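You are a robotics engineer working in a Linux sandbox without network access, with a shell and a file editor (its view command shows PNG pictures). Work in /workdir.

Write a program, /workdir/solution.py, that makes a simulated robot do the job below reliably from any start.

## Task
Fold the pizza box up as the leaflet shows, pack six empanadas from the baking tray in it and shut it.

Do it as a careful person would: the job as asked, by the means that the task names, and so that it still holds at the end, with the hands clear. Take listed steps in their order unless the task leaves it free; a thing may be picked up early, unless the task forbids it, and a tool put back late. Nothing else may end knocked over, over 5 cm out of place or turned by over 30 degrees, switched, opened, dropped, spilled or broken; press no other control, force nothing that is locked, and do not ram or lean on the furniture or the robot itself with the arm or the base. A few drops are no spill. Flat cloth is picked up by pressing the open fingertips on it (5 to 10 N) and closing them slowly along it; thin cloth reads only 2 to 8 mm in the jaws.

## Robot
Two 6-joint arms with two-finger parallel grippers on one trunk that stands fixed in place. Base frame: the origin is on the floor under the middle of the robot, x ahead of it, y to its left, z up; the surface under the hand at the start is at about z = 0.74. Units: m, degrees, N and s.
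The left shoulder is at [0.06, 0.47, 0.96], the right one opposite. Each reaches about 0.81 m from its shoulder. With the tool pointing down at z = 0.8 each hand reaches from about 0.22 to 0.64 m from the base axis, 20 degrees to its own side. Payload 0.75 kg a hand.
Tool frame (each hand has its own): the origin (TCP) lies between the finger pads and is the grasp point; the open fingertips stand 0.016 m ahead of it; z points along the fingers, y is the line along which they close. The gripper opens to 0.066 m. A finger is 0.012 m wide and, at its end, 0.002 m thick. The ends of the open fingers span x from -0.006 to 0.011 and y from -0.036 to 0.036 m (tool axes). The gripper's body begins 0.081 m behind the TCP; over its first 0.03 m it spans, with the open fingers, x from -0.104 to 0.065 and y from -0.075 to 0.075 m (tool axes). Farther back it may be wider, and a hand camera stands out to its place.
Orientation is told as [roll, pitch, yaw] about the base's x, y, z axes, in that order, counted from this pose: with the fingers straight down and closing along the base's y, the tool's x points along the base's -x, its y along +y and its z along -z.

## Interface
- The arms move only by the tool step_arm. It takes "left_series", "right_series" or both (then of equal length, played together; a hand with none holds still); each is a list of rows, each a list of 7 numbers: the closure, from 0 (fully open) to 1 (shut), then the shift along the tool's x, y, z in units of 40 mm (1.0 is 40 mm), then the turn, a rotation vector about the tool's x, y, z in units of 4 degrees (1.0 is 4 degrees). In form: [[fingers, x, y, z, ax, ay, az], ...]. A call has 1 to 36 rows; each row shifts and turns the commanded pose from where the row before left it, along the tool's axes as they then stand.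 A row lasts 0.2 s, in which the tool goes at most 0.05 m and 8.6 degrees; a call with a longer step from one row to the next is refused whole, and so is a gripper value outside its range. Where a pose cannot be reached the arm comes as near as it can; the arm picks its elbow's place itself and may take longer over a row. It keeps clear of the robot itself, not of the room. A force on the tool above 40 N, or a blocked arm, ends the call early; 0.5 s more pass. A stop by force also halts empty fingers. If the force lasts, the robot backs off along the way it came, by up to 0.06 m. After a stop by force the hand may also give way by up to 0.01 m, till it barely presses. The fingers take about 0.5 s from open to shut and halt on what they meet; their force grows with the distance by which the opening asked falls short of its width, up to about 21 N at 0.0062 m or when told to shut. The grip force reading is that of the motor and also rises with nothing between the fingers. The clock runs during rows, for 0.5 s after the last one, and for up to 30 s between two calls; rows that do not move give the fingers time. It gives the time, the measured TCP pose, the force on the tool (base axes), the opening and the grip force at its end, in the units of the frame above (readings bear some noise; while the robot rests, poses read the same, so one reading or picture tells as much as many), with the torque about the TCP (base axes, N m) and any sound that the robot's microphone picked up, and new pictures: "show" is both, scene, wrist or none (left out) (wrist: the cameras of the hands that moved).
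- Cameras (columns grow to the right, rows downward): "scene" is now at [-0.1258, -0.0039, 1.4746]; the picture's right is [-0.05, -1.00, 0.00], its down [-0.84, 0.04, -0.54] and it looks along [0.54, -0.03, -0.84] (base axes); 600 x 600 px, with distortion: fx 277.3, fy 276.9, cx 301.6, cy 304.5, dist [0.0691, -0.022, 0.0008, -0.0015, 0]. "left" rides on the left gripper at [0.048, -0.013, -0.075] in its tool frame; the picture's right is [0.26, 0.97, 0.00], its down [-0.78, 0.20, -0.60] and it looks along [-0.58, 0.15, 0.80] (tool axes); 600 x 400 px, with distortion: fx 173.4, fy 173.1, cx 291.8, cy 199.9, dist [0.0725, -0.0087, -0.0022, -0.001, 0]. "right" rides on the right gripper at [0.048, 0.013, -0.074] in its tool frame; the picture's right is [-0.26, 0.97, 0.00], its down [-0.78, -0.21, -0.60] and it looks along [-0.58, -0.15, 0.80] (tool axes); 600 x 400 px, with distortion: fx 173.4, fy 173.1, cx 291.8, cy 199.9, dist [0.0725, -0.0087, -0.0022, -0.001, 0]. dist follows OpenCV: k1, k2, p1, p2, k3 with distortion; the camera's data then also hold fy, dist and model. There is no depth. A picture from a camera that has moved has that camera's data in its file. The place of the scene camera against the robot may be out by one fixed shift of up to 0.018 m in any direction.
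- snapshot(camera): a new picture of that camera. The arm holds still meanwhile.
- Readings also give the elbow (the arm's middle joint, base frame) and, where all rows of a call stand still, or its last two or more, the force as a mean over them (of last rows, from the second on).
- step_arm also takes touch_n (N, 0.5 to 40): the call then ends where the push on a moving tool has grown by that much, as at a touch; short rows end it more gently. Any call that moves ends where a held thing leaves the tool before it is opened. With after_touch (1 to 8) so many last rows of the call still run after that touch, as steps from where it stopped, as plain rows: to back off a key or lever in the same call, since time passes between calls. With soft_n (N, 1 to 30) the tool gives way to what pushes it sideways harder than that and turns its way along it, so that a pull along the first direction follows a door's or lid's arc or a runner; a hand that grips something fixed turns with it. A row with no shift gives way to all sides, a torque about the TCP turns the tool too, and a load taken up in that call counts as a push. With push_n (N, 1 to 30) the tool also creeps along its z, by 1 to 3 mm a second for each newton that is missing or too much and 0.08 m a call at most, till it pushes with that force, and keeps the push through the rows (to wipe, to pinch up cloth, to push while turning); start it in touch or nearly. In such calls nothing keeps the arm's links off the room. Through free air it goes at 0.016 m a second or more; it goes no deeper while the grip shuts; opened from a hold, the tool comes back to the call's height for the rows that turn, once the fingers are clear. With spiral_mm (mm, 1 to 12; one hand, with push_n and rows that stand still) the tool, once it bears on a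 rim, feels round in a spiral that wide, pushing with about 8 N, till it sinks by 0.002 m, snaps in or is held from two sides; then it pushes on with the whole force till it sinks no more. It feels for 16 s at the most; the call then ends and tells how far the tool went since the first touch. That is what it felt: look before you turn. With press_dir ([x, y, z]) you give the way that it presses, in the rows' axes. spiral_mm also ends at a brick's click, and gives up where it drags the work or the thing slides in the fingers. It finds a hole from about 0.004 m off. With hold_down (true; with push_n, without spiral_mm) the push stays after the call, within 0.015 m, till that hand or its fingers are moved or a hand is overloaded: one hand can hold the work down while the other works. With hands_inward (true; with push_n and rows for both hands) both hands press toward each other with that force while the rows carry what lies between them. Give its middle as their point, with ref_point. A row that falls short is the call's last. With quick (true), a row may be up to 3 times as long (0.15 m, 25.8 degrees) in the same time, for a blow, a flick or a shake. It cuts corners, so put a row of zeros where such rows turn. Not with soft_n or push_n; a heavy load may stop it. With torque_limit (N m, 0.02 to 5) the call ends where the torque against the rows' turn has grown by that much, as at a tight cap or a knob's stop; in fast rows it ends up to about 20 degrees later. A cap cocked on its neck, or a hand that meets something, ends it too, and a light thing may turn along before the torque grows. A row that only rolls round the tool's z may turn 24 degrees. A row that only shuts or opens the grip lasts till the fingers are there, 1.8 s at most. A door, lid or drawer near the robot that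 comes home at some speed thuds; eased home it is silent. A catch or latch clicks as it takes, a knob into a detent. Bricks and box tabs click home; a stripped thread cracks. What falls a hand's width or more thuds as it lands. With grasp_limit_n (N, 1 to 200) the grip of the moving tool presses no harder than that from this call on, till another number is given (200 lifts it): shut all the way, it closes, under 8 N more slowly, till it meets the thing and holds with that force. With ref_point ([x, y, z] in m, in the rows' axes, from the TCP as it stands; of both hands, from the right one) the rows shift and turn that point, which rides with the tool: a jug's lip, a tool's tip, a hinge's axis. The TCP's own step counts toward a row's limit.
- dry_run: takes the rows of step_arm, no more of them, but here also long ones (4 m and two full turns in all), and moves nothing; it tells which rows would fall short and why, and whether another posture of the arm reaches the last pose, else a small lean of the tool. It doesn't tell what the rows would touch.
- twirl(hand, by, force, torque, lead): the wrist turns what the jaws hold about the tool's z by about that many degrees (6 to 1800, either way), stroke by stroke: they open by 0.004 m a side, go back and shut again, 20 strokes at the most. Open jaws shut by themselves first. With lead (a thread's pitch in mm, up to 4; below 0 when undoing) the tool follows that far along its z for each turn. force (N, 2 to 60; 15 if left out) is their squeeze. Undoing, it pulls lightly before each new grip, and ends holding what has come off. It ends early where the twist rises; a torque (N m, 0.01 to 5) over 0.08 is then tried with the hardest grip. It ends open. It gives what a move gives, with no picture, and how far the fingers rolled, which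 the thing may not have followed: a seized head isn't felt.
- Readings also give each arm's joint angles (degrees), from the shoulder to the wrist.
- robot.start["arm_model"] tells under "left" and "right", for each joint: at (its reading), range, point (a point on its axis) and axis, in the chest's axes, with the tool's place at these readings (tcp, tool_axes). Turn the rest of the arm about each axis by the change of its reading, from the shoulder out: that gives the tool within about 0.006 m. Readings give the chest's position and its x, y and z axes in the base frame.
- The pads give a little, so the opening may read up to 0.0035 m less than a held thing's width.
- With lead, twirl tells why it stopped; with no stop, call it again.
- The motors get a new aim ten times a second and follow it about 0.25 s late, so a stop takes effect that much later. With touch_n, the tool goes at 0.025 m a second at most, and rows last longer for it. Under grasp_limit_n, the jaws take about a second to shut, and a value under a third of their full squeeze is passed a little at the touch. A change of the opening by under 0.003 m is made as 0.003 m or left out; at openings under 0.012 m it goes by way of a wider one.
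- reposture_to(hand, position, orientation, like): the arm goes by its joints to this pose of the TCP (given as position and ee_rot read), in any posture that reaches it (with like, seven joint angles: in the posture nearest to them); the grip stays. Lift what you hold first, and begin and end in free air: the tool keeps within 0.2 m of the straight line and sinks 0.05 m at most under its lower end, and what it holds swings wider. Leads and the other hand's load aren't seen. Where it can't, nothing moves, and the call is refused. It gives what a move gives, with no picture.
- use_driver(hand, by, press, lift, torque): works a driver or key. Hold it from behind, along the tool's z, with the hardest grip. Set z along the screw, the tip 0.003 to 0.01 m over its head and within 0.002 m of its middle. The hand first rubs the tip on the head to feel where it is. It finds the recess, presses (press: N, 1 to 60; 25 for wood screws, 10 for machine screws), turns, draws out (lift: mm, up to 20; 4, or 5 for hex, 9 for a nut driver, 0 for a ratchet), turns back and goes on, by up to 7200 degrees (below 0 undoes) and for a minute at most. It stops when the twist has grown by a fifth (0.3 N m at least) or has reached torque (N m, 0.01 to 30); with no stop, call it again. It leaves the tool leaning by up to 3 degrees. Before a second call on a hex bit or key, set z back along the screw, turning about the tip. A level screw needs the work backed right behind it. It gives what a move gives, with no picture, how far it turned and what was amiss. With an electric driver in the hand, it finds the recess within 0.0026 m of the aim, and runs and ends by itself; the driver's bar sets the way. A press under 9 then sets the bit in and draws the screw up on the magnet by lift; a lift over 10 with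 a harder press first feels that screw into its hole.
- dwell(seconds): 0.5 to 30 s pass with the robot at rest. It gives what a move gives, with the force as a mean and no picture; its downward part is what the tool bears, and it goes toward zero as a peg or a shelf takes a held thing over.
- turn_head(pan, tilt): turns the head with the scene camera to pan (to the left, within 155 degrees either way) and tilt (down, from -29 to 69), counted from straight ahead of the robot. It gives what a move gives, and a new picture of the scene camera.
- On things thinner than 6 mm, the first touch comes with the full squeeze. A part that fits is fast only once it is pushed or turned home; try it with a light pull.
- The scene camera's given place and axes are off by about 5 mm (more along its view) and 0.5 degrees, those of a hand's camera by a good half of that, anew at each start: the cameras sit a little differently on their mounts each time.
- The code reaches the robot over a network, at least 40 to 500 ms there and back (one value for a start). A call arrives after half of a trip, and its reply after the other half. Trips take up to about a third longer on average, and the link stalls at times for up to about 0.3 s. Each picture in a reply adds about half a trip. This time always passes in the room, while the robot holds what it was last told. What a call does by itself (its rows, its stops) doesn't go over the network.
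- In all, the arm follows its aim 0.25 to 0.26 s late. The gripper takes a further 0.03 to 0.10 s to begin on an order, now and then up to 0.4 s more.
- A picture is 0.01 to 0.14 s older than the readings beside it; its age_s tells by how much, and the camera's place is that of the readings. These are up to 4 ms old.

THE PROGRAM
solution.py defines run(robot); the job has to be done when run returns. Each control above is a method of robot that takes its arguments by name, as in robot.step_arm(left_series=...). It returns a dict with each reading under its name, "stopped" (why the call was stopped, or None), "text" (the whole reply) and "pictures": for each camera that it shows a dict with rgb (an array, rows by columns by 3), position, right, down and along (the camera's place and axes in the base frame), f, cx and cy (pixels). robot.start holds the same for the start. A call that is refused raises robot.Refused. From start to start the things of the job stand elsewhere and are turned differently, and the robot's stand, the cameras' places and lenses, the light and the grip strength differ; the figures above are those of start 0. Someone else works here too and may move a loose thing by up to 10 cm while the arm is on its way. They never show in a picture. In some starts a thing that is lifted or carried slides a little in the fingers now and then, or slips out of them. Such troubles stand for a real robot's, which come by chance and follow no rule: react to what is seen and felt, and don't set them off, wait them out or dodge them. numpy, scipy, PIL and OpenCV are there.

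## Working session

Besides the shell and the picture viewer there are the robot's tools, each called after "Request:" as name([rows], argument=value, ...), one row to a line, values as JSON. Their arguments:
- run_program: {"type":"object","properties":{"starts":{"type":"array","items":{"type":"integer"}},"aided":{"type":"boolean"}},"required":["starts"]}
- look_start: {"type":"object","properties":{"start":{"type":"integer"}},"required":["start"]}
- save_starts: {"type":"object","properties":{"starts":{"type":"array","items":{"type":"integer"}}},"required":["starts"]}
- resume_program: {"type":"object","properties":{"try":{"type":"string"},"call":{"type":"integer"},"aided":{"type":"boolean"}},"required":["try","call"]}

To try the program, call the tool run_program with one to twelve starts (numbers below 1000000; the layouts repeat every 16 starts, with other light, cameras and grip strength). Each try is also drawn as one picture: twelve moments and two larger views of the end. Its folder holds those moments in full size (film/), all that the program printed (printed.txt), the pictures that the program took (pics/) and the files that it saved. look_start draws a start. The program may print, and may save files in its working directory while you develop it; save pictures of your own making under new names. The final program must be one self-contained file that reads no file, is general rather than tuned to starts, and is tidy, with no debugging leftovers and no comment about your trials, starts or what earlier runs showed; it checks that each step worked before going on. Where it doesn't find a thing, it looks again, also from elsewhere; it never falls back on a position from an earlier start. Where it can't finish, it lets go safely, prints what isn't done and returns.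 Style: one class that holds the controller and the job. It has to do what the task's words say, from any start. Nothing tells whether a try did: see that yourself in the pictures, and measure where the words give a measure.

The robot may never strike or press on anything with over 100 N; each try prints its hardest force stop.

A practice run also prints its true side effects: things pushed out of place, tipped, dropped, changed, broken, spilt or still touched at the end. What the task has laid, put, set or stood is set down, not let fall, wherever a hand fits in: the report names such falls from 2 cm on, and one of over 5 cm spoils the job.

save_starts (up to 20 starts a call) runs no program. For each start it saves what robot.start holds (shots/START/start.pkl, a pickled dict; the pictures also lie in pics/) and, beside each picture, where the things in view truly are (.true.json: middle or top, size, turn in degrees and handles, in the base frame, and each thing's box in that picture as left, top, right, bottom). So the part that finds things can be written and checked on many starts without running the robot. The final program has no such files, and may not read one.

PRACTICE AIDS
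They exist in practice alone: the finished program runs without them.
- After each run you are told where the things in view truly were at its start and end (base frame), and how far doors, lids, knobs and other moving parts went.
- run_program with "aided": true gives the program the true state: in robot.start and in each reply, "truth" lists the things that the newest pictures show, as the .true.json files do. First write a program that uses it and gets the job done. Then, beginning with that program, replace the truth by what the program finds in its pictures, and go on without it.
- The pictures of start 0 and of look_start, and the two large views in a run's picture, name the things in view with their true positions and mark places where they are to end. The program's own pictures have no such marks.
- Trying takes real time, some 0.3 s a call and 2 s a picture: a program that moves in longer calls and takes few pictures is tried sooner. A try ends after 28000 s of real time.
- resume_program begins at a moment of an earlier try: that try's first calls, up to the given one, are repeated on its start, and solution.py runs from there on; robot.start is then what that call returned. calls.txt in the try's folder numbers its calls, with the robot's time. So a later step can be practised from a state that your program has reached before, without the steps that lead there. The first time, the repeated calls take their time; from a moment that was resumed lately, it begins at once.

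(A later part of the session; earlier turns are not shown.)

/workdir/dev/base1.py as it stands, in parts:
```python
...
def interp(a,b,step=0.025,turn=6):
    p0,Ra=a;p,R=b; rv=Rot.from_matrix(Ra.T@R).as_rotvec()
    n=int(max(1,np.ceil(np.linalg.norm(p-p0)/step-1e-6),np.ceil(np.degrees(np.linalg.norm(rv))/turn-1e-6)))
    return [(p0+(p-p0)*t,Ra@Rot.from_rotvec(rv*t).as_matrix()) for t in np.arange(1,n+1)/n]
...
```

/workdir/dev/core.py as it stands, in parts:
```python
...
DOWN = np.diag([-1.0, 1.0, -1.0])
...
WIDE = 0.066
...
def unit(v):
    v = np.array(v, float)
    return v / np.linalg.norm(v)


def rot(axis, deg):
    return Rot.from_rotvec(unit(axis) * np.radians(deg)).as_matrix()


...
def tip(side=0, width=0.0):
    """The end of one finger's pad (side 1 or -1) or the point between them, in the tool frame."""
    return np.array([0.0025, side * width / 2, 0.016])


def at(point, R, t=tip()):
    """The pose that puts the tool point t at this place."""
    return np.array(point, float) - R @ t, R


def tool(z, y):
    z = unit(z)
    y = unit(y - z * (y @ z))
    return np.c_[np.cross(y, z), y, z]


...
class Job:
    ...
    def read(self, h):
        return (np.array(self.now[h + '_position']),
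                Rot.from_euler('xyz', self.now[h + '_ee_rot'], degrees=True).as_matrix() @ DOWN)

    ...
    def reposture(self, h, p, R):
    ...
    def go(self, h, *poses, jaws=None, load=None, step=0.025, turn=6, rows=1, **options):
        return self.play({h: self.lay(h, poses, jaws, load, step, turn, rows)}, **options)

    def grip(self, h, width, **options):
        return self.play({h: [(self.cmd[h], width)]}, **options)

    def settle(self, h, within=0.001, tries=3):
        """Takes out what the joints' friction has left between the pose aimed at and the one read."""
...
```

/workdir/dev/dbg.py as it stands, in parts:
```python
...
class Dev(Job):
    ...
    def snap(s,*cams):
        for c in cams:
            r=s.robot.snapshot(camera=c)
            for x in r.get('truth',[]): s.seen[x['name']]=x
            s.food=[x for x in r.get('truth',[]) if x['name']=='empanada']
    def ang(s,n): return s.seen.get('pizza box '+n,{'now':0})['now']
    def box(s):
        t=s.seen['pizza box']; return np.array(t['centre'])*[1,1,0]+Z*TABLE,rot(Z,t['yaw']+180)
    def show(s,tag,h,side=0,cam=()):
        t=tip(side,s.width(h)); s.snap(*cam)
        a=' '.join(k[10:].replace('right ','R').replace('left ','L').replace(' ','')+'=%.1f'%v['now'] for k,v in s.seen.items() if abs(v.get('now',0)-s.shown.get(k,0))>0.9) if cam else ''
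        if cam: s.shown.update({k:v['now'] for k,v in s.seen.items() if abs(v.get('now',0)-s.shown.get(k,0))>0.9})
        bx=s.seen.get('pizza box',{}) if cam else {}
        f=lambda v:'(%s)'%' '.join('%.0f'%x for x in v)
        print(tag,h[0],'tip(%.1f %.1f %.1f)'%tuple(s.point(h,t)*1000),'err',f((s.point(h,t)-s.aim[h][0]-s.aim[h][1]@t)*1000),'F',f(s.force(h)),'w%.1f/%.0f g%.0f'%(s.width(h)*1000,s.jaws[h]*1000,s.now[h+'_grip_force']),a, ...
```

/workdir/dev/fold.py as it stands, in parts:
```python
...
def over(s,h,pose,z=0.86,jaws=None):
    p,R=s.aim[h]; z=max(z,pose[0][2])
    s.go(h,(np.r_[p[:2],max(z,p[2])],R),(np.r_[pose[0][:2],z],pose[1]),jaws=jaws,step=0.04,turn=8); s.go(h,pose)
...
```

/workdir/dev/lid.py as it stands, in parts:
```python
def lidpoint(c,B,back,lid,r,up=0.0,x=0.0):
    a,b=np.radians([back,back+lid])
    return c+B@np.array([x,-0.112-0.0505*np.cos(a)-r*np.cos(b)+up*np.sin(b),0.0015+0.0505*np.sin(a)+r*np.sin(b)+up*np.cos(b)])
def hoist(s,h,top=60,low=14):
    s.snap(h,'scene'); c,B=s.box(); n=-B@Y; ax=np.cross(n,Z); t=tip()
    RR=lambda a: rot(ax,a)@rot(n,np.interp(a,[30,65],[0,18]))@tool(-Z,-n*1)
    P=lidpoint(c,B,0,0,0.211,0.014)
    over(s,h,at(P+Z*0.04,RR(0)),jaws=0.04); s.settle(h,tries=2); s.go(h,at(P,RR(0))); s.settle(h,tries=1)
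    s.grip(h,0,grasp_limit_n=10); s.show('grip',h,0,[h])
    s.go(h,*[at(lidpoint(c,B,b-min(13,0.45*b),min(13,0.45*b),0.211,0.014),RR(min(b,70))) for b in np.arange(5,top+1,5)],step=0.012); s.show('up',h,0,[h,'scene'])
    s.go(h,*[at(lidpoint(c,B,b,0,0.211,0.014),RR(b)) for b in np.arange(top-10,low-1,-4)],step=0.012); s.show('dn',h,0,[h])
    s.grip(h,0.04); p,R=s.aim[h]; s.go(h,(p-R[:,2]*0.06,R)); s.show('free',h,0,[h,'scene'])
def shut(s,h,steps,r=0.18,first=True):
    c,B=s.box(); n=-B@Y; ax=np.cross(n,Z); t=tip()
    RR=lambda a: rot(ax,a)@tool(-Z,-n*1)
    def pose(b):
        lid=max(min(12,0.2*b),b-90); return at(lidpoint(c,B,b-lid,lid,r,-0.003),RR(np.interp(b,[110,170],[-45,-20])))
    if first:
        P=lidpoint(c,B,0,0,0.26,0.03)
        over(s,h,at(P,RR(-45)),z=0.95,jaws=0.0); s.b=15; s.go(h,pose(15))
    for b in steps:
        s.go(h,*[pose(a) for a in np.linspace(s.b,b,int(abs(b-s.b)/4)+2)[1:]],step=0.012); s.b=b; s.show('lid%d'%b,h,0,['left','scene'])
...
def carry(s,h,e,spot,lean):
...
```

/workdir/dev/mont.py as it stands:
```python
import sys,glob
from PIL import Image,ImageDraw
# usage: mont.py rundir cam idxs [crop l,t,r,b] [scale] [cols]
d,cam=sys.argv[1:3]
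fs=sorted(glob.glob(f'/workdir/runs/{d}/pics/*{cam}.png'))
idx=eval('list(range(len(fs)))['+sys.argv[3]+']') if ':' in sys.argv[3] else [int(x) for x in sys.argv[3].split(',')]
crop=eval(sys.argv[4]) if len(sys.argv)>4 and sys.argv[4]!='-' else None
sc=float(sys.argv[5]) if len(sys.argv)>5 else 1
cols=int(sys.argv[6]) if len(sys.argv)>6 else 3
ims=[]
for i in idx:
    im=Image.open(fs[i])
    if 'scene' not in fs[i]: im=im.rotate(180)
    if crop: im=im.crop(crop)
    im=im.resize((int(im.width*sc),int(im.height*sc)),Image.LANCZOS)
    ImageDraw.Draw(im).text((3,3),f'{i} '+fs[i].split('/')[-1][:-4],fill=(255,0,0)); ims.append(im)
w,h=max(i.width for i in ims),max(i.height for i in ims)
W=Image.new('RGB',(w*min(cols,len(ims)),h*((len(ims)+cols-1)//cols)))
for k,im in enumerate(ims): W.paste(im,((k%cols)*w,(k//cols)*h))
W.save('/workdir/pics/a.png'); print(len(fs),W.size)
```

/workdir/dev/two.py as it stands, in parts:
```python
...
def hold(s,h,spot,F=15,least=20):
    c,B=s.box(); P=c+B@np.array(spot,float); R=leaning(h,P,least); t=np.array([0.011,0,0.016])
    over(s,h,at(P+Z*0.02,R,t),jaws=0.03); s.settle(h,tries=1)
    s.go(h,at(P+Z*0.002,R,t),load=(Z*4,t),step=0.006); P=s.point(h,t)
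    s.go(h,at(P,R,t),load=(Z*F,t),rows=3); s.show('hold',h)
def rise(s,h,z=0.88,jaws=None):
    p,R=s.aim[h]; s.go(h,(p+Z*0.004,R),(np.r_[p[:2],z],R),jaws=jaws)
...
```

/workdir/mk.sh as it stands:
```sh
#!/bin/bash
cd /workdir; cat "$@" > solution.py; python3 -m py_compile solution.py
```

Request:
resume_program(try="057_start0", call=1058, aided=true)

```text
start 0: the program ran to its end; ended at 1584 s after 107 calls; force stops 0; side effects: pizza box is still touched; picture: runs/063_start0/film.png
truly, at the start (base frame, m): pizza box middle [0.43, -0.1, 0.741], turned -180.0 degrees; empanada middle [0.49, 0.329, 0.757], turned -161.0 degrees; pizza box inside top [0.43, -0.102, 0.743], turned -180.0 degrees; empanada middle [0.427, 0.233, 0.757], turned 10.0 degrees; empanada middle [0.407, 0.307, 0.757], turned 21.0 degrees; empanada middle [0.51, 0.255, 0.757], turned 18.0 degrees; empanada middle [0.593, 0.277, 0.757], turned -168.0 degrees; empanada middle [0.574, 0.351, 0.757], turned 8.0 degrees; pizza box right side middle [0.299, -0.1, 0.741], turned to 0.0 degrees (shut 90.0, open 0.0); baking tray middle [0.5, 0.292, 0.746], turned -75.0 degrees; pizza box right front ear middle [0.299, 0.037, 0.741], turned to -0.0 degrees (shut 90.0, open 0.0); pizza box front wall middle [0.43, 0.036, 0.741], turned to -0.0 degrees (shut 90.0, open 0.0); pizza box wall top middle [0.43, 0.064, 0.741], turned to 0.0 degrees (shut 90.0, open 0.0); pizza box inner wall middle [0.43, 0.091, 0.741], turned to 0.0 degrees (shut 90.0, open 0.0); pizza box right back ear middle [0.299, -0.236, 0.741], turned to 0.0 degrees (shut 90.0, open 0.0); pizza box back wall middle [0.43, -0.237, 0.741], turned to -0.0 degrees (shut 90.0, open 0.0)
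truly, at the end (base frame, m): pizza box middle [0.361, -0.042, 0.741], turned -180.0 degrees; empanada middle [0.49, 0.329, 0.757], turned -161.0 degrees; pizza box inside top [0.361, -0.043, 0.743], turned -180.0 degrees; empanada middle [0.427, 0.233, 0.757], turned 10.0 degrees; empanada middle [0.407, 0.307, 0.757], turned 21.0 degrees; empanada middle [0.51, 0.255, 0.757], turned 18.0 degrees; empanada middle [0.593, 0.277, 0.757], turned -168.0 degrees; empanada middle [0.574, 0.351, 0.757], turned 8.0 degrees; pizza box inner wall middle [0.361, 0.063, 0.767], turned to 89.7 degrees (shut 90.0, open 0.0); pizza box lid flap middle [0.362, -0.424, 0.759], turned to 62.8 degrees (shut 90.0, open 0.0); pizza box front wall middle [0.361, 0.07, 0.766], turned to 89.4 degrees (shut 90.0, open 0.0); pizza box wall top middle [0.361, 0.067, 0.791], turned to 89.5 degrees (shut 90.0, open 0.0); pizza box left front ear middle [0.438, 0.067, 0.766], turned to 89.6 degrees (shut 90.0, open 0.0); pizza box left side middle [0.468, -0.041, 0.766], turned to 90.3 degrees (shut 90.0, open 0.0); pizza box right side middle [0.255, -0.042, 0.766], turned to 89.8 degrees (shut 90.0, open 0.0); pizza box right back ear middle [0.282, -0.148, 0.766], turned to 93.5 degrees (shut 90.0, open 0.0)
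truly, parts that move: pizza box right side turns from 90 (shut) to 0 (open) degrees: 0 at the start, 0 to 89.8 on the way, 89.8 at the end; pizza box right front ear turns from 90 (shut) to 0 (open) degrees: -0 at the start, -0 to 89.6 on the way, 89.6 at the end; pizza box front wall turns from 90 (shut) to 0 (open) degrees: -0 at the start, -0 to 89.5 on the way, 89.4 at the end; pizza box wall top turns from 90 (shut) to 0 (open) degrees: 0 at the start, 0 to 91.8 on the way, 89.5 at the end; pizza box inner wall turns from 90 (shut) to 0 (open) degrees: 0 at the start, 0 to 89.8 on the way, 89.7 at the end; pizza box right back ear turns from 90 (shut) to 0 (open) degrees: 0 at the start, 0 to 93.5 on the way, 93.5 at the end; pizza box back wall turns from 90 (shut) to 0 (open) degrees: -0 at the start, -0.2 to -0 on the way, -0.1 at the end; pizza box left lid wing turns from 90 (shut) to 0 (open) degrees: 77.5 at the start, 77.4 to 161.9 on the way, 92.6 at the end
shift l tip(384.8 35.8 833.8) err (-0 -1 -0) F (1 -1 -5) w34.6/35 g0 Rlidwing=73.7 walltop=90.6 frontwall=89.4 innerwall=88.6 lidflap=84.4 Lfrontear=89.6 Llidwing=77.4 (387 -69) -180.0 
left lid wing d45 20:80[81] 2/0/10 35:100[102] 0/0/8 38:115[118] -3/0/21 38:130[130] -2/0/21 38:145[140] -1/0/13 32:160[156] -2/0/7 23:168[162] 0/0/14 -> 92.9 [384. -67.]
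right lid wing d44 20:77[74] -1/0/16 35:100[101] -2/0/15 38:115[109] -2/0/14 38:130[115] -2/0/16 38:145[124] -3/0/17 34:160[140] -3/0/18 25:168[155] -3/0/22 -> 86.7 [387. -65.]
shift l tip(359.9 66.7 836.1) err (-0 -0 2) F (4 -6 -3) w34.6/35 g0 Rlidwing=86.6 walltop=89.5 innerwall=89.6 Llidwing=92.9 Rfrontear=89.6 Lbackear=87.9 Rbackear=93.5 Lside=90.3 Rside=89.8 (360 -40) -180.0 
hold l tip(367.4 -6.5 746.2) err (0 0 -0) F (-9 9 23) w29.5/30 g0 
unbend r tip(363.1 -431.7 753.4) err (2 -1 0) F (-3 3 6) w2.0/0 g21 lidflap=35.1 (361 -41) -180.0 
unbent r tip(360.9 -451.4 800.5) err (-0 -2 -2) F (-2 0 -5) w40.0/40 g0 lidflap=62.8 (361 -42) -180.0
```

```bash
cd /workdir && tail -1 runs/063_start0/calls.txt && python3 - <<'EOF'
s=open('dev/lid.py').read()
a=s.index('def hoist'); b=s.index('def shut')
s=s[:a]+'''def hoist(s,h,top=88,low=30):
    s.snap(h,'scene'); c,B=s.box(); n=-B@Y; ax=np.cross(n,Z); f=max(62,s.ang('lid flap'))
    def pose(b,lid):
        R=rot(ax,b+f-90); return at(lidpoint(c,B,b-lid,lid,0.2095)+R@Z*0.018,R@tool(-Z,-n))
    p,R=pose(0,0)
    over(s,h,(p-R[:,2]*0.04,R),jaws=0.04); s.settle(h,tries=2); s.go(h,(p,R)); s.settle(h,tries=1)
    s.grip(h,0,grasp_limit_n=200); s.show('grip',h,0,[h])
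    s.go(h,*[pose(b,min(13,0.45*b)) for b in np.linspace(5,top,17)],step=0.012); s.show('up',h,0,[h,'scene'])
    s.go(h,*[pose(b,0) for b in np.arange(top-10,low-1,-4)],step=0.012); s.show('dn',h,0,[h])
    s.grip(h,0.04); p,R=s.aim[h]; s.go(h,(p-R[:,2]*0.06,R)); s.show('free',h,0,[h,'scene'])
'''+s[b:]
open('dev/lid.py','w').write(s)
EOF
cat > dev/t.py <<'EOF'
def run(robot):
    s=Dev(robot); h='right'; s.verbose=False
    s.reposture('right',[0.38,-0.40,0.88],DOWN)
    s.reposture('left',[0.38,0.03,0.88],DOWN)
    s.snap('left','scene')
    hold(s,'left',[0,0.04,0],15,25)
    hoist(s,h); s.go(h,(np.array([0.36,-0.50,0.98]),DOWN))
    rise(s,'left',0.88); s.go('left',(np.array([0.33,0.45,0.95]),DOWN),step=0.04,turn=8)
    s.show('up',h,0,[h,'left','scene'])
    food=sorted(s.food,key=lambda e:e['centre'][0])
    sh=s.show; s.show=lambda tag,h,side=0,cam=(): s.snap(*cam)
    for e,spot in zip(food,[(x,y,0) for y in (-0.045,0.035) for x in (0.052,0,-0.052)]):
        carry(s,'left',e,spot,30 if spot[1]<0 else 12)
    sh('end','left',0,['left','scene'])
EOF
./mk.sh dev/core.py dev/dbg.py dev/fold.py dev/two.py dev/lid.py dev/t.py
```

```text
1165 1583.2 s snapshot
```

Request:
resume_program(try="063_start0", call=1165, aided=true)

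```text
start 0: the program crashed; ended at 1608 s after 18 calls; force stops 0; side effects: pizza box is still touched; pizza box flap is still touched; picture: runs/064_start0/film.png
truly, at the start (base frame, m): pizza box middle [0.43, -0.1, 0.741], turned -180.0 degrees; empanada middle [0.49, 0.329, 0.757], turned -161.0 degrees; pizza box inside top [0.43, -0.102, 0.743], turned -180.0 degrees; empanada middle [0.427, 0.233, 0.757], turned 10.0 degrees; empanada middle [0.407, 0.307, 0.757], turned 21.0 degrees; empanada middle [0.51, 0.255, 0.757], turned 18.0 degrees; empanada middle [0.593, 0.277, 0.757], turned -168.0 degrees; empanada middle [0.574, 0.351, 0.757], turned 8.0 degrees; pizza box right side middle [0.299, -0.1, 0.741], turned to 0.0 degrees (shut 90.0, open 0.0); baking tray middle [0.5, 0.292, 0.746], turned -75.0 degrees; pizza box right front ear middle [0.299, 0.037, 0.741], turned to -0.0 degrees (shut 90.0, open 0.0); pizza box front wall middle [0.43, 0.036, 0.741], turned to -0.0 degrees (shut 90.0, open 0.0); pizza box wall top middle [0.43, 0.064, 0.741], turned to 0.0 degrees (shut 90.0, open 0.0); pizza box inner wall middle [0.43, 0.091, 0.741], turned to 0.0 degrees (shut 90.0, open 0.0); pizza box right back ear middle [0.299, -0.236, 0.741], turned to 0.0 degrees (shut 90.0, open 0.0); pizza box back wall middle [0.43, -0.237, 0.741], turned to -0.0 degrees (shut 90.0, open 0.0)
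truly, at the end (base frame, m): pizza box middle [0.359, -0.033, 0.741], turned -179.0 degrees; empanada middle [0.49, 0.329, 0.757], turned -161.0 degrees; pizza box inside top [0.359, -0.035, 0.743], turned -179.0 degrees; empanada middle [0.427, 0.233, 0.757], turned 10.0 degrees; empanada middle [0.407, 0.307, 0.757], turned 21.0 degrees; empanada middle [0.593, 0.277, 0.757], turned -168.0 degrees; empanada middle [0.574, 0.351, 0.757], turned 8.0 degrees; pizza box lid flap middle [0.363, -0.415, 0.76], turned to 64.4 degrees (shut 90.0, open 0.0); pizza box inner wall middle [0.358, 0.072, 0.767], turned to 89.7 degrees (shut 90.0, open 0.0); pizza box front wall middle [0.357, 0.079, 0.766], turned to 89.4 degrees (shut 90.0, open 0.0); pizza box wall top middle [0.358, 0.075, 0.791], turned to 89.5 degrees (shut 90.0, open 0.0); pizza box left front ear middle [0.435, 0.076, 0.766], turned to 89.6 degrees (shut 90.0, open 0.0); pizza box left side middle [0.465, -0.032, 0.766], turned to 90.3 degrees (shut 90.0, open 0.0); pizza box right side middle [0.252, -0.034, 0.766], turned to 89.7 degrees (shut 90.0, open 0.0); pizza box lid middle [0.362, -0.3, 0.741], turned to -0.0 degrees (shut 90.0, open 0.0); pizza box left lid wing middle [0.463, -0.303, 0.761], turned to 92.6 degrees (shut 90.0, open 0.0)
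truly, parts that move: pizza box right side turns from 90 (shut) to 0 (open) degrees: 0 at the start, 0 to 89.8 on the way, 89.7 at the end; pizza box right front ear turns from 90 (shut) to 0 (open) degrees: -0 at the start, -0 to -0 on the way, -0 at the end; pizza box front wall turns from 90 (shut) to 0 (open) degrees: -0 at the start, -0 to 89.5 on the way, 89.4 at the end; pizza box wall top turns from 90 (shut) to 0 (open) degrees: 0 at the start, 0 to 91.8 on the way, 89.5 at the end; pizza box inner wall turns from 90 (shut) to 0 (open) degrees: 0 at the start, 0 to 89.8 on the way, 89.7 at the end; pizza box right back ear turns from 90 (shut) to 0 (open) degrees: 0 at the start, 0 to 93.5 on the way, 93.5 at the end; pizza box back wall turns from 90 (shut) to 0 (open) degrees: -0 at the start, -0.2 to -0 on the way, 0 at the end; pizza box left lid wing turns from 90 (shut) to 0 (open) degrees: 77.5 at the start, 77.4 to 161.9 on the way, 92.6 at the end
hold l tip(363.9 2.2 746.1) err (1 -0 -0) F (-9 9 20) w29.5/30 g0 
grip r tip(364.0 -414.3 755.6) err (-1 -1 -2) F (3 -2 2) w2.1/0 g22 walltop=89.5 innerwall=89.7 frontwall=89.4 lidflap=64.5 Lfrontear=89.6 Lside=90.3 Rside=89.7 Rbackear=93.5 Lbackear=87.9 Llidwing=92.6 (359 -33) -179.0 
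Traceback (most recent call last):
  File "solution.py", line 471, in run
    hoist(s,h); s.go(h,(np.array([0.36,-0.50,0.98]),DOWN))
    ~~~~~^^^^^
  File "solution.py", line 418, in hoist
    s.go(h,*[pose(b,min(13,0.45*b)) for b in np.linspace(5,top,17)],step=0.012); s.show('up',h,0,[h,'scene'])
    ~~~~^^^^^^^^^^^^^^^^^^^^^^^^^^^^^^^^^^^^^^^^^^^^^^^^^^^^^^^^^^^^^^^^^^^^^^^
  File "solution.py", line 207, in go
    return self.play({h: self.lay(h, poses, jaws, load, step, turn, rows)}, **options)
                         ~~~~~~~~^^^^^^^^^^^^^^^^^^^^^^^^^^^^^^^^^^^^^^^^
  File "solution.py", line 171, in lay
    raise GiveUp('a place is out of reach')
<run_path>.GiveUp: a place is out of reach
```

```bash
cd /workdir && sed -i 's/def hoist(s,h,top=88,low=30)/def hoist(s,h,top=80,low=24)/' dev/lid.py && ./mk.sh dev/core.py dev/dbg.py dev/fold.py dev/two.py dev/lid.py dev/t.py
```

```text
(no output)
```

Request:
resume_program(try="063_start0", call=1165, aided=true)

```text
start 0: the program crashed; ended at 1615 s after 19 calls; force stops 0; side effects: pizza box is still touched; pizza box flap is still touched; picture: runs/065_start0/film.png
truly, at the start (base frame, m): pizza box middle [0.43, -0.1, 0.741], turned -180.0 degrees; empanada middle [0.49, 0.329, 0.757], turned -161.0 degrees; pizza box inside top [0.43, -0.102, 0.743], turned -180.0 degrees; empanada middle [0.427, 0.233, 0.757], turned 10.0 degrees; empanada middle [0.407, 0.307, 0.757], turned 21.0 degrees; empanada middle [0.51, 0.255, 0.757], turned 18.0 degrees; empanada middle [0.593, 0.277, 0.757], turned -168.0 degrees; empanada middle [0.574, 0.351, 0.757], turned 8.0 degrees; pizza box right side middle [0.299, -0.1, 0.741], turned to 0.0 degrees (shut 90.0, open 0.0);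 baking tray middle [0.5, 0.292, 0.746], turned -75.0 degrees; pizza box right front ear middle [0.299, 0.037, 0.741], turned to -0.0 degrees (shut 90.0, open 0.0); pizza box front wall middle [0.43, 0.036, 0.741], turned to -0.0 degrees (shut 90.0, open 0.0); pizza box wall top middle [0.43, 0.064, 0.741], turned to 0.0 degrees (shut 90.0, open 0.0); pizza box inner wall middle [0.43, 0.091, 0.741], turned to 0.0 degrees (shut 90.0, open 0.0); pizza box right back ear middle [0.299, -0.236, 0.741], turned to 0.0 degrees (shut 90.0, open 0.0); pizza box back wall middle [0.43, -0.237, 0.741], turned to -0.0 degrees (shut 90.0, open 0.0)
truly, at the end (base frame, m): pizza box middle [0.359, -0.033, 0.741], turned -179.0 degrees; empanada middle [0.49, 0.329, 0.757], turned -161.0 degrees; pizza box inside top [0.359, -0.035, 0.743], turned -179.0 degrees; empanada middle [0.427, 0.233, 0.757], turned 10.0 degrees; empanada middle [0.407, 0.307, 0.757], turned 21.0 degrees; empanada middle [0.593, 0.277, 0.757], turned -168.0 degrees; empanada middle [0.574, 0.351, 0.757], turned 8.0 degrees; pizza box lid flap middle [0.361, -0.203, 1.004], turned to 64.3 degrees (shut 90.0, open 0.0); pizza box inner wall middle [0.358, 0.071, 0.767], turned to 89.7 degrees (shut 90.0, open 0.0); pizza box front wall middle [0.358, 0.079, 0.766], turned to 89.4 degrees (shut 90.0, open 0.0); pizza box wall top middle [0.358, 0.075, 0.791], turned to 89.5 degrees (shut 90.0, open 0.0); pizza box left side middle [0.465, -0.032, 0.766], turned to 90.3 degrees (shut 90.0, open 0.0); pizza box right side middle [0.252, -0.034, 0.766], turned to 89.7 degrees (shut 90.0, open 0.0); pizza box lid middle [0.361, -0.193, 0.888], turned to 14.5 degrees (shut 90.0, open 0.0); pizza box left lid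 wing middle [0.462, -0.174, 0.896], turned to 92.6 degrees (shut 90.0, open 0.0); pizza box right lid wing middle [0.257, -0.176, 0.896], turned to 86.6 degrees (shut 90.0, open 0.0)
truly, parts that move: pizza box right side turns from 90 (shut) to 0 (open) degrees: 0 at the start, 0 to 89.8 on the way, 89.7 at the end; pizza box right front ear turns from 90 (shut) to 0 (open) degrees: -0 at the start, -0 to -0 on the way, -0 at the end; pizza box front wall turns from 90 (shut) to 0 (open) degrees: -0 at the start, -0 to 89.4 on the way, 89.4 at the end; pizza box wall top turns from 90 (shut) to 0 (open) degrees: 0 at the start, 0 to 89.5 on the way, 89.5 at the end; pizza box inner wall turns from 90 (shut) to 0 (open) degrees: 0 at the start, 0 to 89.7 on the way, 89.7 at the end; pizza box right back ear turns from 90 (shut) to 0 (open) degrees: 0 at the start, 0 to 93.5 on the way, 93.5 at the end; pizza box back wall turns from 90 (shut) to 0 (open) degrees: -0 at the start, -0 to -0 on the way, 0 at the end; pizza box lid flap turns from 90 (shut) to 0 (open) degrees: 62.8 at the start, 62.8 to 64.5 on the way, 64.3 at the end
hold l tip(364.4 2.6 746.1) err (1 -0 -0) F (-9 10 20) w29.6/30 g0 
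grip r tip(363.0 -414.2 755.5) err (-2 -1 -2) F (-1 -1 2) w2.1/0 g21 walltop=89.5 innerwall=89.7 frontwall=89.4 lidflap=64.4 Lfrontear=89.6 Lside=90.3 Rside=89.7 Rbackear=93.5 Lbackear=87.9 Llidwing=92.6 (359 -33) -179.0 
  >> ['right hand out of reach, approached as far as the arm can: row 33 (row 33: joint 5 at its end (1 is at the shoulder); short by 0.008 m and 2.0 degrees)']
Traceback (most recent call last):
  File "solution.py", line 471, in run
    hoist(s,h); s.go(h,(np.array([0.36,-0.50,0.98]),DOWN))
    ~~~~~^^^^^
  File "solution.py", line 418, in hoist
    s.go(h,*[pose(b,min(13,0.45*b)) for b in np.linspace(5,top,17)],step=0.012); s.show('up',h,0,[h,'scene'])
    ~~~~^^^^^^^^^^^^^^^^^^^^^^^^^^^^^^^^^^^^^^^^^^^^^^^^^^^^^^^^^^^^^^^^^^^^^^^
  File "solution.py", line 207, in go
    return self.play({h: self.lay(h, poses, jaws, load, step, turn, rows)}, **options)
           ~~~~~~~~~^^^^^^^^^^^^^^^^^^^^^^^^^^^^^^^^^^^^^^^^^^^^^^^^^^^^^^^^^^^^^^^^^^
  File "solution.py", line 236, in play
    if 'out of reach' in s.now['text']: raise GiveUp('reach')
                                        ^^^^^^^^^^^^^^^^^^^^^
<run_path>.GiveUp: reach
```

```bash
cd /workdir && python3 - <<'EOF'
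s=open('dev/lid.py').read()
s=s.replace("R@tool(-Z,-n))\n    p,R=pose(0,0)","R@rot(n,np.interp(b,[45,75],[0,18]))@tool(-Z,-n))\n    p,R=pose(0,0)").replace("s.grip(h,0,grasp_limit_n=200); s.show('grip'","s.grip(h,0,grasp_limit_n=10); s.show('grip'")
open('dev/lid.py','w').write(s)
EOF
./mk.sh dev/core.py dev/dbg.py dev/fold.py dev/two.py dev/lid.py dev/t.py
```

```text
(no output)
```

Request:
resume_program(try="063_start0", call=1165, aided=true)

```text
start 0: the program ran to its end; ended at 1807 s after 135 calls; force stops 0; side effects: none; picture: runs/066_start0/film.png
truly, at the start (base frame, m): pizza box middle [0.43, -0.1, 0.741], turned -180.0 degrees; empanada middle [0.49, 0.329, 0.757], turned -161.0 degrees; pizza box inside top [0.43, -0.102, 0.743], turned -180.0 degrees; empanada middle [0.427, 0.233, 0.757], turned 10.0 degrees; empanada middle [0.407, 0.307, 0.757], turned 21.0 degrees; empanada middle [0.51, 0.255, 0.757], turned 18.0 degrees; empanada middle [0.593, 0.277, 0.757], turned -168.0 degrees; empanada middle [0.574, 0.351, 0.757], turned 8.0 degrees; pizza box right side middle [0.299, -0.1, 0.741], turned to 0.0 degrees (shut 90.0, open 0.0); baking tray middle [0.5, 0.292, 0.746], turned -75.0 degrees; pizza box right front ear middle [0.299, 0.037, 0.741], turned to -0.0 degrees (shut 90.0, open 0.0); pizza box front wall middle [0.43, 0.036, 0.741], turned to -0.0 degrees (shut 90.0, open 0.0); pizza box wall top middle [0.43, 0.064, 0.741], turned to 0.0 degrees (shut 90.0, open 0.0); pizza box inner wall middle [0.43, 0.091, 0.741], turned to 0.0 degrees (shut 90.0, open 0.0); pizza box right back ear middle [0.299, -0.236, 0.741], turned to 0.0 degrees (shut 90.0, open 0.0); pizza box back wall middle [0.43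, -0.237, 0.741], turned to -0.0 degrees (shut 90.0, open 0.0)
truly, at the end (base frame, m): pizza box middle [0.357, -0.03, 0.741], turned -179.0 degrees; empanada middle [0.411, -0.08, 0.756], turned -89.0 degrees; pizza box inside top [0.357, -0.031, 0.743], turned -179.0 degrees; empanada middle [0.358, -0.077, 0.756], turned -91.0 degrees; empanada middle [0.307, -0.082, 0.756], turned 92.0 degrees; empanada middle [0.408, 0.002, 0.756], turned -90.0 degrees; empanada middle [0.356, -0.006, 0.756], turned -91.0 degrees; empanada middle [0.302, -0.001, 0.756], turned 91.0 degrees; pizza box wall top middle [0.356, 0.079, 0.791], turned to 89.5 degrees (shut 90.0, open 0.0); pizza box right side middle [0.251, -0.031, 0.766], turned to 89.7 degrees (shut 90.0, open 0.0); pizza box inner wall middle [0.356, 0.075, 0.767], turned to 89.7 degrees (shut 90.0, open 0.0); pizza box front wall middle [0.356, 0.082, 0.766], turned to 89.4 degrees (shut 90.0, open 0.0); pizza box right back ear middle [0.28, -0.138, 0.766], turned to 93.4 degrees (shut 90.0, open 0.0); pizza box lid flap middle [0.363, -0.394, 0.842], turned to 64.7 degrees (shut 90.0, open 0.0); pizza box left side middle [0.464, -0.028, 0.766], turned to 90.2 degrees (shut 90.0, open 0.0); pizza box back wall middle [0.36, -0.165, 0.75], turned to 19.5 degrees (shut 90.0, open 0.0)
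truly, parts that move: pizza box right side turns from 90 (shut) to 0 (open) degrees: 0 at the start, 0 to 89.8 on the way, 89.7 at the end; pizza box right front ear turns from 90 (shut) to 0 (open) degrees: -0 at the start, -0 to -0 on the way, -0 at the end; pizza box front wall turns from 90 (shut) to 0 (open) degrees: -0 at the start, -0 to 89.4 on the way, 89.4 at the end; pizza box wall top turns from 90 (shut) to 0 (open) degrees: 0 at the start, 0 to 89.5 on the way, 89.5 at the end; pizza box inner wall turns from 90 (shut) to 0 (open) degrees: 0 at the start, 0 to 89.7 on the way, 89.7 at the end; pizza box right back ear turns from 90 (shut) to 0 (open) degrees: 0 at the start, 0 to 93.5 on the way, 93.4 at the end; pizza box back wall turns from 90 (shut) to 0 (open) degrees: -0 at the start, -0 to 19.5 on the way, 19.5 at the end; pizza box lid flap turns from 90 (shut) to 0 (open) degrees: 62.8 at the start, 62.8 to 64.7 on the way, 64.7 at the end
hold l tip(364.4 2.6 746.1) err (1 -0 -0) F (-9 10 20) w29.6/30 g0 
grip r tip(362.8 -414.1 755.5) err (-2 -1 -2) F (1 -2 3) w2.3/0 g11 walltop=89.5 innerwall=89.7 frontwall=89.4 lidflap=64.3 Lfrontear=89.6 Lside=90.3 Rside=89.7 Rbackear=93.5 Lbackear=87.9 Llidwing=92.6 (359 -33) -179.0 
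up r tip(365.5 -190.6 1005.8) err (5 -4 1) F (-5 -13 -2) w2.3/0 g12 lid=13.8 Rlidwing=86.6 (359 -33) -179.0 
dn r tip(363.1 -381.4 872.6) err (-1 -2 -1) F (0 -1 5) w2.3/0 g11 lid=-0.1 (359 -34) -179.0 
free r tip(364.5 -381.4 932.1) err (0 -1 -1) F (-1 0 -5) w40.4/40 g0 backwall=19.5 (359 -34) -179.0 
up r tip(357.4 -500.0 964.1) err (-0 -0 0) F (1 2 -4) w40.4/40 g0 lid=-1.9 (357 -29) -179.0 
end l tip(303.3 4.9 853.9) err (-1 -1 0) F (1 -0 -5) w50.3/50 g0  (357 -30) -179.0
```

```bash
cd /workdir && tail -1 runs/066_start0/calls.txt && cat >> dev/lid.py <<'EOF'
def flappoint(c,B,lid,flap,d,out=0.002,back=89):
    a=np.radians(back+lid+flap)
    return lidpoint(c,B,back,lid,0.2095)+B@np.array([0,-d*np.cos(a)-out*np.sin(a),d*np.sin(a)-out*np.cos(a)])
EOF
cat > dev/t.py <<'EOF'
def run(robot):
    s=Dev(robot); h='right'; s.verbose=False; l='left'
    s.reposture('right',[0.38,-0.52,0.98],DOWN)
    s.reposture('left',[0.36,0.16,0.90],DOWN)
    s.show('start',h,0,['left','right','scene'])
    c,B=s.box(); P=c+B@np.array([0,0.121,0.02]); R=tool(-Z*0.866-B@Y*0.5,B@X)
    s.go(l,at(P+B@Y*0.01+Z*0.08,R),at(P+B@Y*0.01,R),at(P,R),jaws=0.05); s.show('stop',l,0,[l])
    shut(s,h,[125,132,138,150],r=0.15)
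    if s.ang('lid')<55: return
    c,B=s.box(); f=s.ang('lid flap'); R=tool(-Z*0.707-B@Y*0.707,B@X); t=np.array([-0.004,0,0.016])
    s.go(l,at(P+B@Y*0.03+Z*0.02,R),at(flappoint(c,B,58,f,0.028,0.05),R,t)); s.settle(l,tries=1); s.show('above',l,0,[l,'scene'])
    s.go(l,at(flappoint(c,B,60,f+3,0.028),R,t),step=0.008); s.show('on',l,0,[l])
    s.go(l,at(flappoint(c,B,65,f+8,0.028),R,t),step=0.005); s.show('on2',l,0,[l,'scene'])
    Rr=tool(-Z*0.866+B@Y*0.5,B@X); Q=c+B@np.array([0,-0.126,0.02]); p,R0=s.aim[h]
    s.go(h,(p-R0[:,2]*0.04,R0),at(Q-B@Y*0.03+Z*0.10,Rr),at(Q-B@Y*0.02,Rr),at(Q+B@Y*0.004,Rr),jaws=0.05); s.show('back',h,0,[h,l,'scene'])
    for a,b in ((70,85),(74,95),(77,97),(80,97),(82,95)):
        s.go(l,at(flappoint(c,B,a,b,0.028),R,t),step=0.004,load=(B@Y*3,t)); s.show('tuck%d,%d'%(a,b),l,0,[l,'scene'])
    p,R=s.aim[l]; s.go(l,(p+B@Y*0.02,R),(p+B@Y*0.03+Z*0.06,R),step=0.005); s.show('off',l,0,[l,h,'scene'])
    s.go(l,at(lidpoint(c,B,90,72,0.19),R,t),at(lidpoint(c,B,90,90,0.19),R,t),step=0.006,load=(Z*5,t)); s.show('press',l,0,[l,h,'scene'])
    rise(s,l); s.show('up',l,0,[l,h,'scene'])
    p,R=s.aim[h]; s.go(h,(p-B@Y*0.03,R)); rise(s,h); robot.dwell(seconds=5); s.show('end',h,0,['left',h,'scene'])
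EOF
./mk.sh dev/core.py dev/dbg.py dev/fold.py dev/two.py dev/lid.py dev/t.py
```

```text
1300 1807.0 s snapshot
```

Request:
resume_program(try="066_start0", call=1300, aided=true)

```text
start 0: the program ran to its end; ended at 1906 s after 69 calls; force stops 0; side effects: pizza box lid is still touched; picture: runs/067_start0/film.png
truly, at the start (base frame, m): pizza box middle [0.43, -0.1, 0.741], turned -180.0 degrees; empanada middle [0.49, 0.329, 0.757], turned -161.0 degrees; pizza box inside top [0.43, -0.102, 0.743], turned -180.0 degrees; empanada middle [0.427, 0.233, 0.757], turned 10.0 degrees; empanada middle [0.407, 0.307, 0.757], turned 21.0 degrees; empanada middle [0.51, 0.255, 0.757], turned 18.0 degrees; empanada middle [0.593, 0.277, 0.757], turned -168.0 degrees; empanada middle [0.574, 0.351, 0.757], turned 8.0 degrees; pizza box right side middle [0.299, -0.1, 0.741], turned to 0.0 degrees (shut 90.0, open 0.0); baking tray middle [0.5, 0.292, 0.746], turned -75.0 degrees; pizza box right front ear middle [0.299, 0.037, 0.741], turned to -0.0 degrees (shut 90.0, open 0.0); pizza box front wall middle [0.43, 0.036, 0.741], turned to -0.0 degrees (shut 90.0, open 0.0); pizza box wall top middle [0.43, 0.064, 0.741], turned to 0.0 degrees (shut 90.0, open 0.0); pizza box inner wall middle [0.43, 0.091, 0.741], turned to 0.0 degrees (shut 90.0, open 0.0); pizza box right back ear middle [0.299, -0.236, 0.741], turned to 0.0 degrees (shut 90.0, open 0.0); pizza box back wall middle [0.43, -0.237, 0.741], turned to -0.0 degrees (shut 90.0, open 0.0)
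truly, at the end (base frame, m): pizza box middle [0.358, -0.006, 0.741], turned -179.0 degrees; empanada middle [0.412, -0.056, 0.756], turned -89.0 degrees; pizza box inside top [0.358, -0.007, 0.743], turned -179.0 degrees; empanada middle [0.359, -0.053, 0.756], turned -91.0 degrees; empanada middle [0.307, -0.058, 0.756], turned 93.0 degrees; empanada middle [0.408, 0.028, 0.756], turned -90.0 degrees; empanada middle [0.356, 0.019, 0.756], turned -90.0 degrees; empanada middle [0.302, 0.024, 0.756], turned 92.0 degrees; pizza box lid middle [0.361, -0.158, 0.886], turned to 33.9 degrees (shut 90.0, open 0.0); pizza box wall top middle [0.356, 0.103, 0.791], turned to 89.2 degrees (shut 90.0, open 0.0); pizza box left lid wing middle [0.462, -0.137, 0.891], turned to 92.5 degrees (shut 90.0, open 0.0); pizza box right lid wing middle [0.258, -0.142, 0.891], turned to 86.6 degrees (shut 90.0, open 0.0); pizza box lid flap middle [0.361, -0.149, 0.996], turned to 81.4 degrees (shut 90.0, open 0.0); pizza box inner wall middle [0.356, 0.099, 0.767], turned to 90.0 degrees (shut 90.0, open 0.0); pizza box front wall middle [0.356, 0.106, 0.766], turned to 89.4 degrees (shut 90.0, open 0.0); pizza box back wall middle [0.361, -0.133, 0.761], turned to 50.7 degrees (shut 90.0, open 0.0)
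truly, parts that move: pizza box right side turns from 90 (shut) to 0 (open) degrees: 0 at the start, 0 to 89.8 on the way, 89.6 at the end; pizza box right front ear turns from 90 (shut) to 0 (open) degrees: -0 at the start, -0 to -0 on the way, -0 at the end; pizza box front wall turns from 90 (shut) to 0 (open) degrees: -0 at the start, -0 to 89.4 on the way, 89.4 at the end; pizza box wall top turns from 90 (shut) to 0 (open) degrees: 0 at the start, 0 to 89.5 on the way, 89.2 at the end; pizza box inner wall turns from 90 (shut) to 0 (open) degrees: 0 at the start, 0 to 90 on the way, 90 at the end; pizza box right back ear turns from 90 (shut) to 0 (open) degrees: 0 at the start, 0 to 93.5 on the way, 93.4 at the end; pizza box back wall turns from 90 (shut) to 0 (open) degrees: -0 at the start, -0 to 90.5 on the way, 50.7 at the end; pizza box lid flap turns from 90 (shut) to 0 (open) degrees: 62.8 at the start, 62.8 to 94.5 on the way, 81.4 at the end
start r tip(372.8 -517.4 957.6) err (1 -0 -0) F (-7 3 -4) w40.4/40 g0 walltop=89.5 frontwall=89.4 innerwall=89.7 Lfrontear=89.6 lidflap=64.7 Rside=89.7 Lside=90.2 lid=-2.0 (357 -30) -179.0 
stop l tip(355.1 91.8 760.6) err (0 1 1) F (-6 6 3) w50.3/50 g0 Rbackear=93.4 (357 -30) -179.0 
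lid125 r tip(358.9 -60.6 917.1) err (1 -2 0) F (-8 -9 -0) w0.0/0 g17 lidflap=81.1 lid=33.2 Llidwing=92.6 Rlidwing=86.5 (358 -26) -179.0 
lid132 r tip(358.9 -45.6 906.1) err (2 -2 1) F (-7 -9 1) w0.0/0 g16 lid=40.1 (358 -26) -179.0 
lid138 r tip(358.5 -34.3 895.3) err (1 -2 1) F (-7 -7 0) w0.0/0 g17 lid=46.1 backwall=90.5 Lbackear=90.1 (358 -26) -179.0 
lid150 r tip(358.0 -15.3 870.8) err (1 -2 1) F (-6 -8 1) w0.0/0 g16 lid=58.1 Rlidwing=87.6 (358 -26) -179.0 
above l tip(355.4 98.4 913.4) err (-0 1 -1) F (-5 6 1) w50.3/50 g0  (358 -27) -179.0 
on l tip(357.1 62.4 875.9) err (1 -1 2) F (-6 6 4) w50.4/50 g0 lidflap=90.5 (358 -27) -179.0 
on2 l tip(357.1 67.4 857.0) err (1 -1 2) F (0 -1 5) w50.3/50 g0 lidflap=94.5 lid=62.2 (358 -27) -179.0 
back r tip(358.5 -149.6 758.7) err (-2 -2 -1) F (-7 -6 2) w49.5/50 g0 lid=33.3 backwall=64.4 (358 -13) -179.0 
tuck70,85 l tip(354.4 71.9 840.2) err (-2 -3 2) F (1 -2 4) w50.3/50 g0  (358 -13) -179.0 
tuck74,95 l tip(355.6 70.8 823.8) err (-1 -3 2) F (1 -1 4) w50.3/50 g0  (358 -13) -179.0 
tuck77,97 l tip(355.3 70.9 812.5) err (-1 -3 2) F (1 -2 4) w50.3/50 g0  (358 -12) -179.0 
tuck80,97 l tip(353.8 71.9 799.6) err (-2 -3 0) F (-1 -0 4) w50.3/50 g0  (358 -12) -179.0 
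tuck82,95 l tip(355.5 72.7 794.9) err (-1 -4 3) F (2 -1 5) w50.3/50 g0  (358 -12) -179.0 
off l tip(353.0 106.2 851.0) err (-3 -0 -1) F (3 -4 -6) w50.3/50 g0 Rlidwing=86.6 backwall=59.7 (358 -6) -179.0 
press l tip(355.1 57.4 782.6) err (-1 1 -5) F (2 -2 4) w50.3/50 g0  (358 -6) -179.0 
up l tip(356.9 55.2 868.1) err (0 -1 1) F (-0 -1 -6) w50.3/50 g0  (358 -6) -179.0 
end r tip(362.6 -179.3 866.7) err (2 -1 -1) F (-2 -1 -6) w49.5/50 g0 lidflap=81.4 backwall=50.7 (358 -6) -179.0
```

```bash
cd /workdir && python3 - <<'EOF'
s=open('dev/lid.py').read()
s=s.replace("lidpoint(c,B,b-lid,lid,r,-0.003)","lidpoint(c,B,b-lid,lid,np.interp(b,[110,140],[0.188,r]),-0.003)")
s+='''def tuck(s,l,h):
    c,B=s.box(); f=s.ang('lid flap'); n=B@Y; side=-1
    def pose(lid,flap,d=0.026,r=0.183,back=0.0):
        U=lidpoint(c,B,89,lid,r,-0.002); V=flappoint(c,B,lid,flap,d); y=unit(V-U); w=np.linalg.norm(V-U)
        R=tool(np.cross(y,B@X)*np.sign(np.cross(y,B@X)@-Z),-y*side); return at(U-R[:,2]*back,R,tip(side,w)),w
    (p,R),w=pose(60,f-10,back=0.05); p0,R0=s.aim[l]
    s.go(l,(p0+n*0.02+Z*0.01,R0),(p0+n*0.06+Z*0.10,R0),(p+n*0.05,R),(p,R),jaws=w); s.settle(l,tries=1); s.show('above',l,side,[l,'scene'])
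    p,w=pose(65,f+3); s.go(l,p,jaws=w,step=0.008); s.show('on',l,side,[l,'scene'])
    Rr=tool(-Z*0.866+n*0.5,B@X); Q=c+B@np.array([0,-0.126,0.02]); p,R0=s.aim[h]
    s.go(h,(p-R0[:,2]*0.04,R0),at(Q-n*0.03+Z*0.10,Rr),at(Q-n*0.02,Rr),at(Q+n*0.004,Rr),jaws=0.05); s.show('back',h,0,[h,l,'scene'])
    for a,b in ((69,85),(73,98),(77,100),(80,99),(82,96)):
        p,w=pose(a,b); s.go(l,p,jaws=[w],step=0.004,rows=3,load=(n*3,tip(-side,w))); s.show('tuck%d,%d'%(a,b),l,side,[l,'scene'])
    R=rot(np.cross(n,Z),-20)@tool(-Z,-n*side); I=tip(side,WIDE)
    s.go(l,at(lidpoint(c,B,89,82,0.183,-0.002),R,I),jaws=[WIDE],rows=5); s.show('wide',l,side,[l,'scene'])
    s.go(l,at(lidpoint(c,B,89,92,0.183,-0.002),R,I),step=0.005,load=(Z*6,I)); s.show('press',l,side,[l,h,'scene'])
    p,R=s.aim[h]; s.go(h,(p-n*0.03,R)); rise(s,h,0.85); s.show('right off',l,side,[l,h,'scene'])
    rise(s,l); s.show('up',l,0,[l,h,'scene'])
'''
open('dev/lid.py','w').write(s)
s=open('dev/t.py').read()
s=s[:s.index("    shut(")]+'''    shut(s,h,[125,150],r=0.12)
    if s.ang('lid')<55: return
    tuck(s,l,h); robot.dwell(seconds=5); s.show('end',h,0,['left',h,'scene'])
'''
open('dev/t.py','w').write(s)
EOF
./mk.sh dev/core.py dev/dbg.py dev/fold.py dev/two.py dev/lid.py dev/t.py
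```

```text
(no output)
```

Request:
resume_program(try="066_start0", call=1300, aided=true)

```text
start 0: the program crashed; ended at 1843 s after 17 calls; force stops 0; side effects: pizza box lid is still touched; pizza box flap is still touched; picture: runs/068_start0/film.png
truly, at the start (base frame, m): pizza box middle [0.43, -0.1, 0.741], turned -180.0 degrees; empanada middle [0.49, 0.329, 0.757], turned -161.0 degrees; pizza box inside top [0.43, -0.102, 0.743], turned -180.0 degrees; empanada middle [0.427, 0.233, 0.757], turned 10.0 degrees; empanada middle [0.407, 0.307, 0.757], turned 21.0 degrees; empanada middle [0.51, 0.255, 0.757], turned 18.0 degrees; empanada middle [0.593, 0.277, 0.757], turned -168.0 degrees; empanada middle [0.574, 0.351, 0.757], turned 8.0 degrees; pizza box right side middle [0.299, -0.1, 0.741], turned to 0.0 degrees (shut 90.0, open 0.0); baking tray middle [0.5, 0.292, 0.746], turned -75.0 degrees; pizza box right front ear middle [0.299, 0.037, 0.741], turned to -0.0 degrees (shut 90.0, open 0.0); pizza box front wall middle [0.43, 0.036, 0.741], turned to -0.0 degrees (shut 90.0, open 0.0); pizza box wall top middle [0.43, 0.064, 0.741], turned to 0.0 degrees (shut 90.0, open 0.0); pizza box inner wall middle [0.43, 0.091, 0.741], turned to 0.0 degrees (shut 90.0, open 0.0); pizza box right back ear middle [0.299, -0.236, 0.741], turned to 0.0 degrees (shut 90.0, open 0.0); pizza box back wall middle [0.43, -0.237, 0.741], turned to -0.0 degrees (shut 90.0, open 0.0)
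truly, at the end (base frame, m): pizza box middle [0.37, -0.029, 0.741], turned 179.0 degrees; empanada middle [0.422, -0.081, 0.756], turned -91.0 degrees; empanada middle [0.369, -0.076, 0.756], turned -92.0 degrees; empanada middle [0.317, -0.08, 0.756], turned 91.0 degrees; empanada middle [0.314, 0.001, 0.756], turned 90.0 degrees; pizza box front wall middle [0.371, 0.083, 0.766], turned to 89.4 degrees (shut 90.0, open 0.0); pizza box lid middle [0.369, -0.06, 0.852], turned to 62.4 degrees (shut 90.0, open 0.0); pizza box inner wall middle [0.371, 0.076, 0.767], turned to 89.7 degrees (shut 90.0, open 0.0); pizza box wall top middle [0.371, 0.079, 0.791], turned to 89.5 degrees (shut 90.0, open 0.0); pizza box lid flap middle [0.371, 0.047, 0.915], turned to 30.7 degrees (shut 90.0, open 0.0); pizza box left lid wing middle [0.471, -0.047, 0.838], turned to 92.5 degrees (shut 90.0, open 0.0); pizza box right lid wing middle [0.267, -0.045, 0.838], turned to 87.6 degrees (shut 90.0, open 0.0); pizza box back wall middle [0.369, -0.144, 0.766], turned to 82.3 degrees (shut 90.0, open 0.0); pizza box left side middle [0.476, -0.03, 0.766], turned to 90.2 degrees (shut 90.0, open 0.0); pizza box right side middle [0.263, -0.028, 0.766], turned to 89.7 degrees (shut 90.0, open 0.0); pizza box left back ear middle [0.448, -0.138, 0.766], turned to 89.1 degrees (shut 90.0, open 0.0)
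truly, parts that move: pizza box right side turns from 90 (shut) to 0 (open) degrees: 0 at the start, 0 to 89.7 on the way, 89.7 at the end; pizza box right front ear turns from 90 (shut) to 0 (open) degrees: -0 at the start, -0 to -0 on the way, -0 at the end; pizza box front wall turns from 90 (shut) to 0 (open) degrees: -0 at the start, -0 to 89.4 on the way, 89.4 at the end; pizza box wall top turns from 90 (shut) to 0 (open) degrees: 0 at the start, 0 to 89.5 on the way, 89.5 at the end; pizza box inner wall turns from 90 (shut) to 0 (open) degrees: 0 at the start, 0 to 89.7 on the way, 89.7 at the end; pizza box right back ear turns from 90 (shut) to 0 (open) degrees: 0 at the start, 0 to 93.4 on the way, 93.4 at the end; pizza box back wall turns from 90 (shut) to 0 (open) degrees: -0 at the start, -0 to 82.5 on the way, 82.3 at the end; pizza box lid flap turns from 90 (shut) to 0 (open) degrees: 64.7 at the start, 30.7 to 64.8 on the way, 30.7 at the end
start r tip(372.9 -517.6 957.8) err (1 -0 -0) F (-7 2 -3) w40.4/40 g0 walltop=89.5 frontwall=89.4 innerwall=89.7 lidflap=64.7 Rside=89.7 Lside=90.2 lid=-2.0 (357 -30) -179.0 
stop l tip(355.3 91.7 760.5) err (0 1 0) F (-6 4 3) w50.3/50 g0 Rbackear=93.4 (357 -30) -179.0 
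lid125 r tip(359.2 -57.8 920.8) err (2 -2 1) F (-6 -7 1) w0.0/0 g16 lid=33.9 Llidwing=92.6 Rlidwing=86.5 (357 -28) -179.0 
lid150 r tip(370.5 -48.0 867.0) err (13 -8 12) F (-9 -19 13) w0.0/0 g16 lidflap=31.1 lid=62.4 Rlidwing=87.6 backwall=82.2 Lbackear=89.1 (370 -29) 179.0 
Traceback (most recent call last):
  File "solution.py", line 494, in run
    tuck(s,l,h); robot.dwell(seconds=5); s.show('end',h,0,['left',h,'scene'])
    ~~~~^^^^^^^
  File "solution.py", line 474, in tuck
    s.go(l,(p0+n*0.02+Z*0.01,R0),(p0+n*0.06+Z*0.10,R0),(p+n*0.05,R),(p,R),jaws=w); s.settle(l,tries=1); s.show('above',l,side,[l,'scene'])
    ~~~~^^^^^^^^^^^^^^^^^^^^^^^^^^^^^^^^^^^^^^^^^^^^^^^^^^^^^^^^^^^^^^^^^^^^^^^^^
  File "solution.py", line 207, in go
    return self.play({h: self.lay(h, poses, jaws, load, step, turn, rows)}, **options)
                         ~~~~~~~~^^^^^^^^^^^^^^^^^^^^^^^^^^^^^^^^^^^^^^^^
  File "solution.py", line 171, in lay
    raise GiveUp('a place is out of reach')
<run_path>.GiveUp: a place is out of reach
```

```bash
cd /workdir && python3 dev/mont.py 068_start0 scene -3,-2,-1 "(200,150,440,360)" 2.2 3
```

```text
4 (1584, 462)
```

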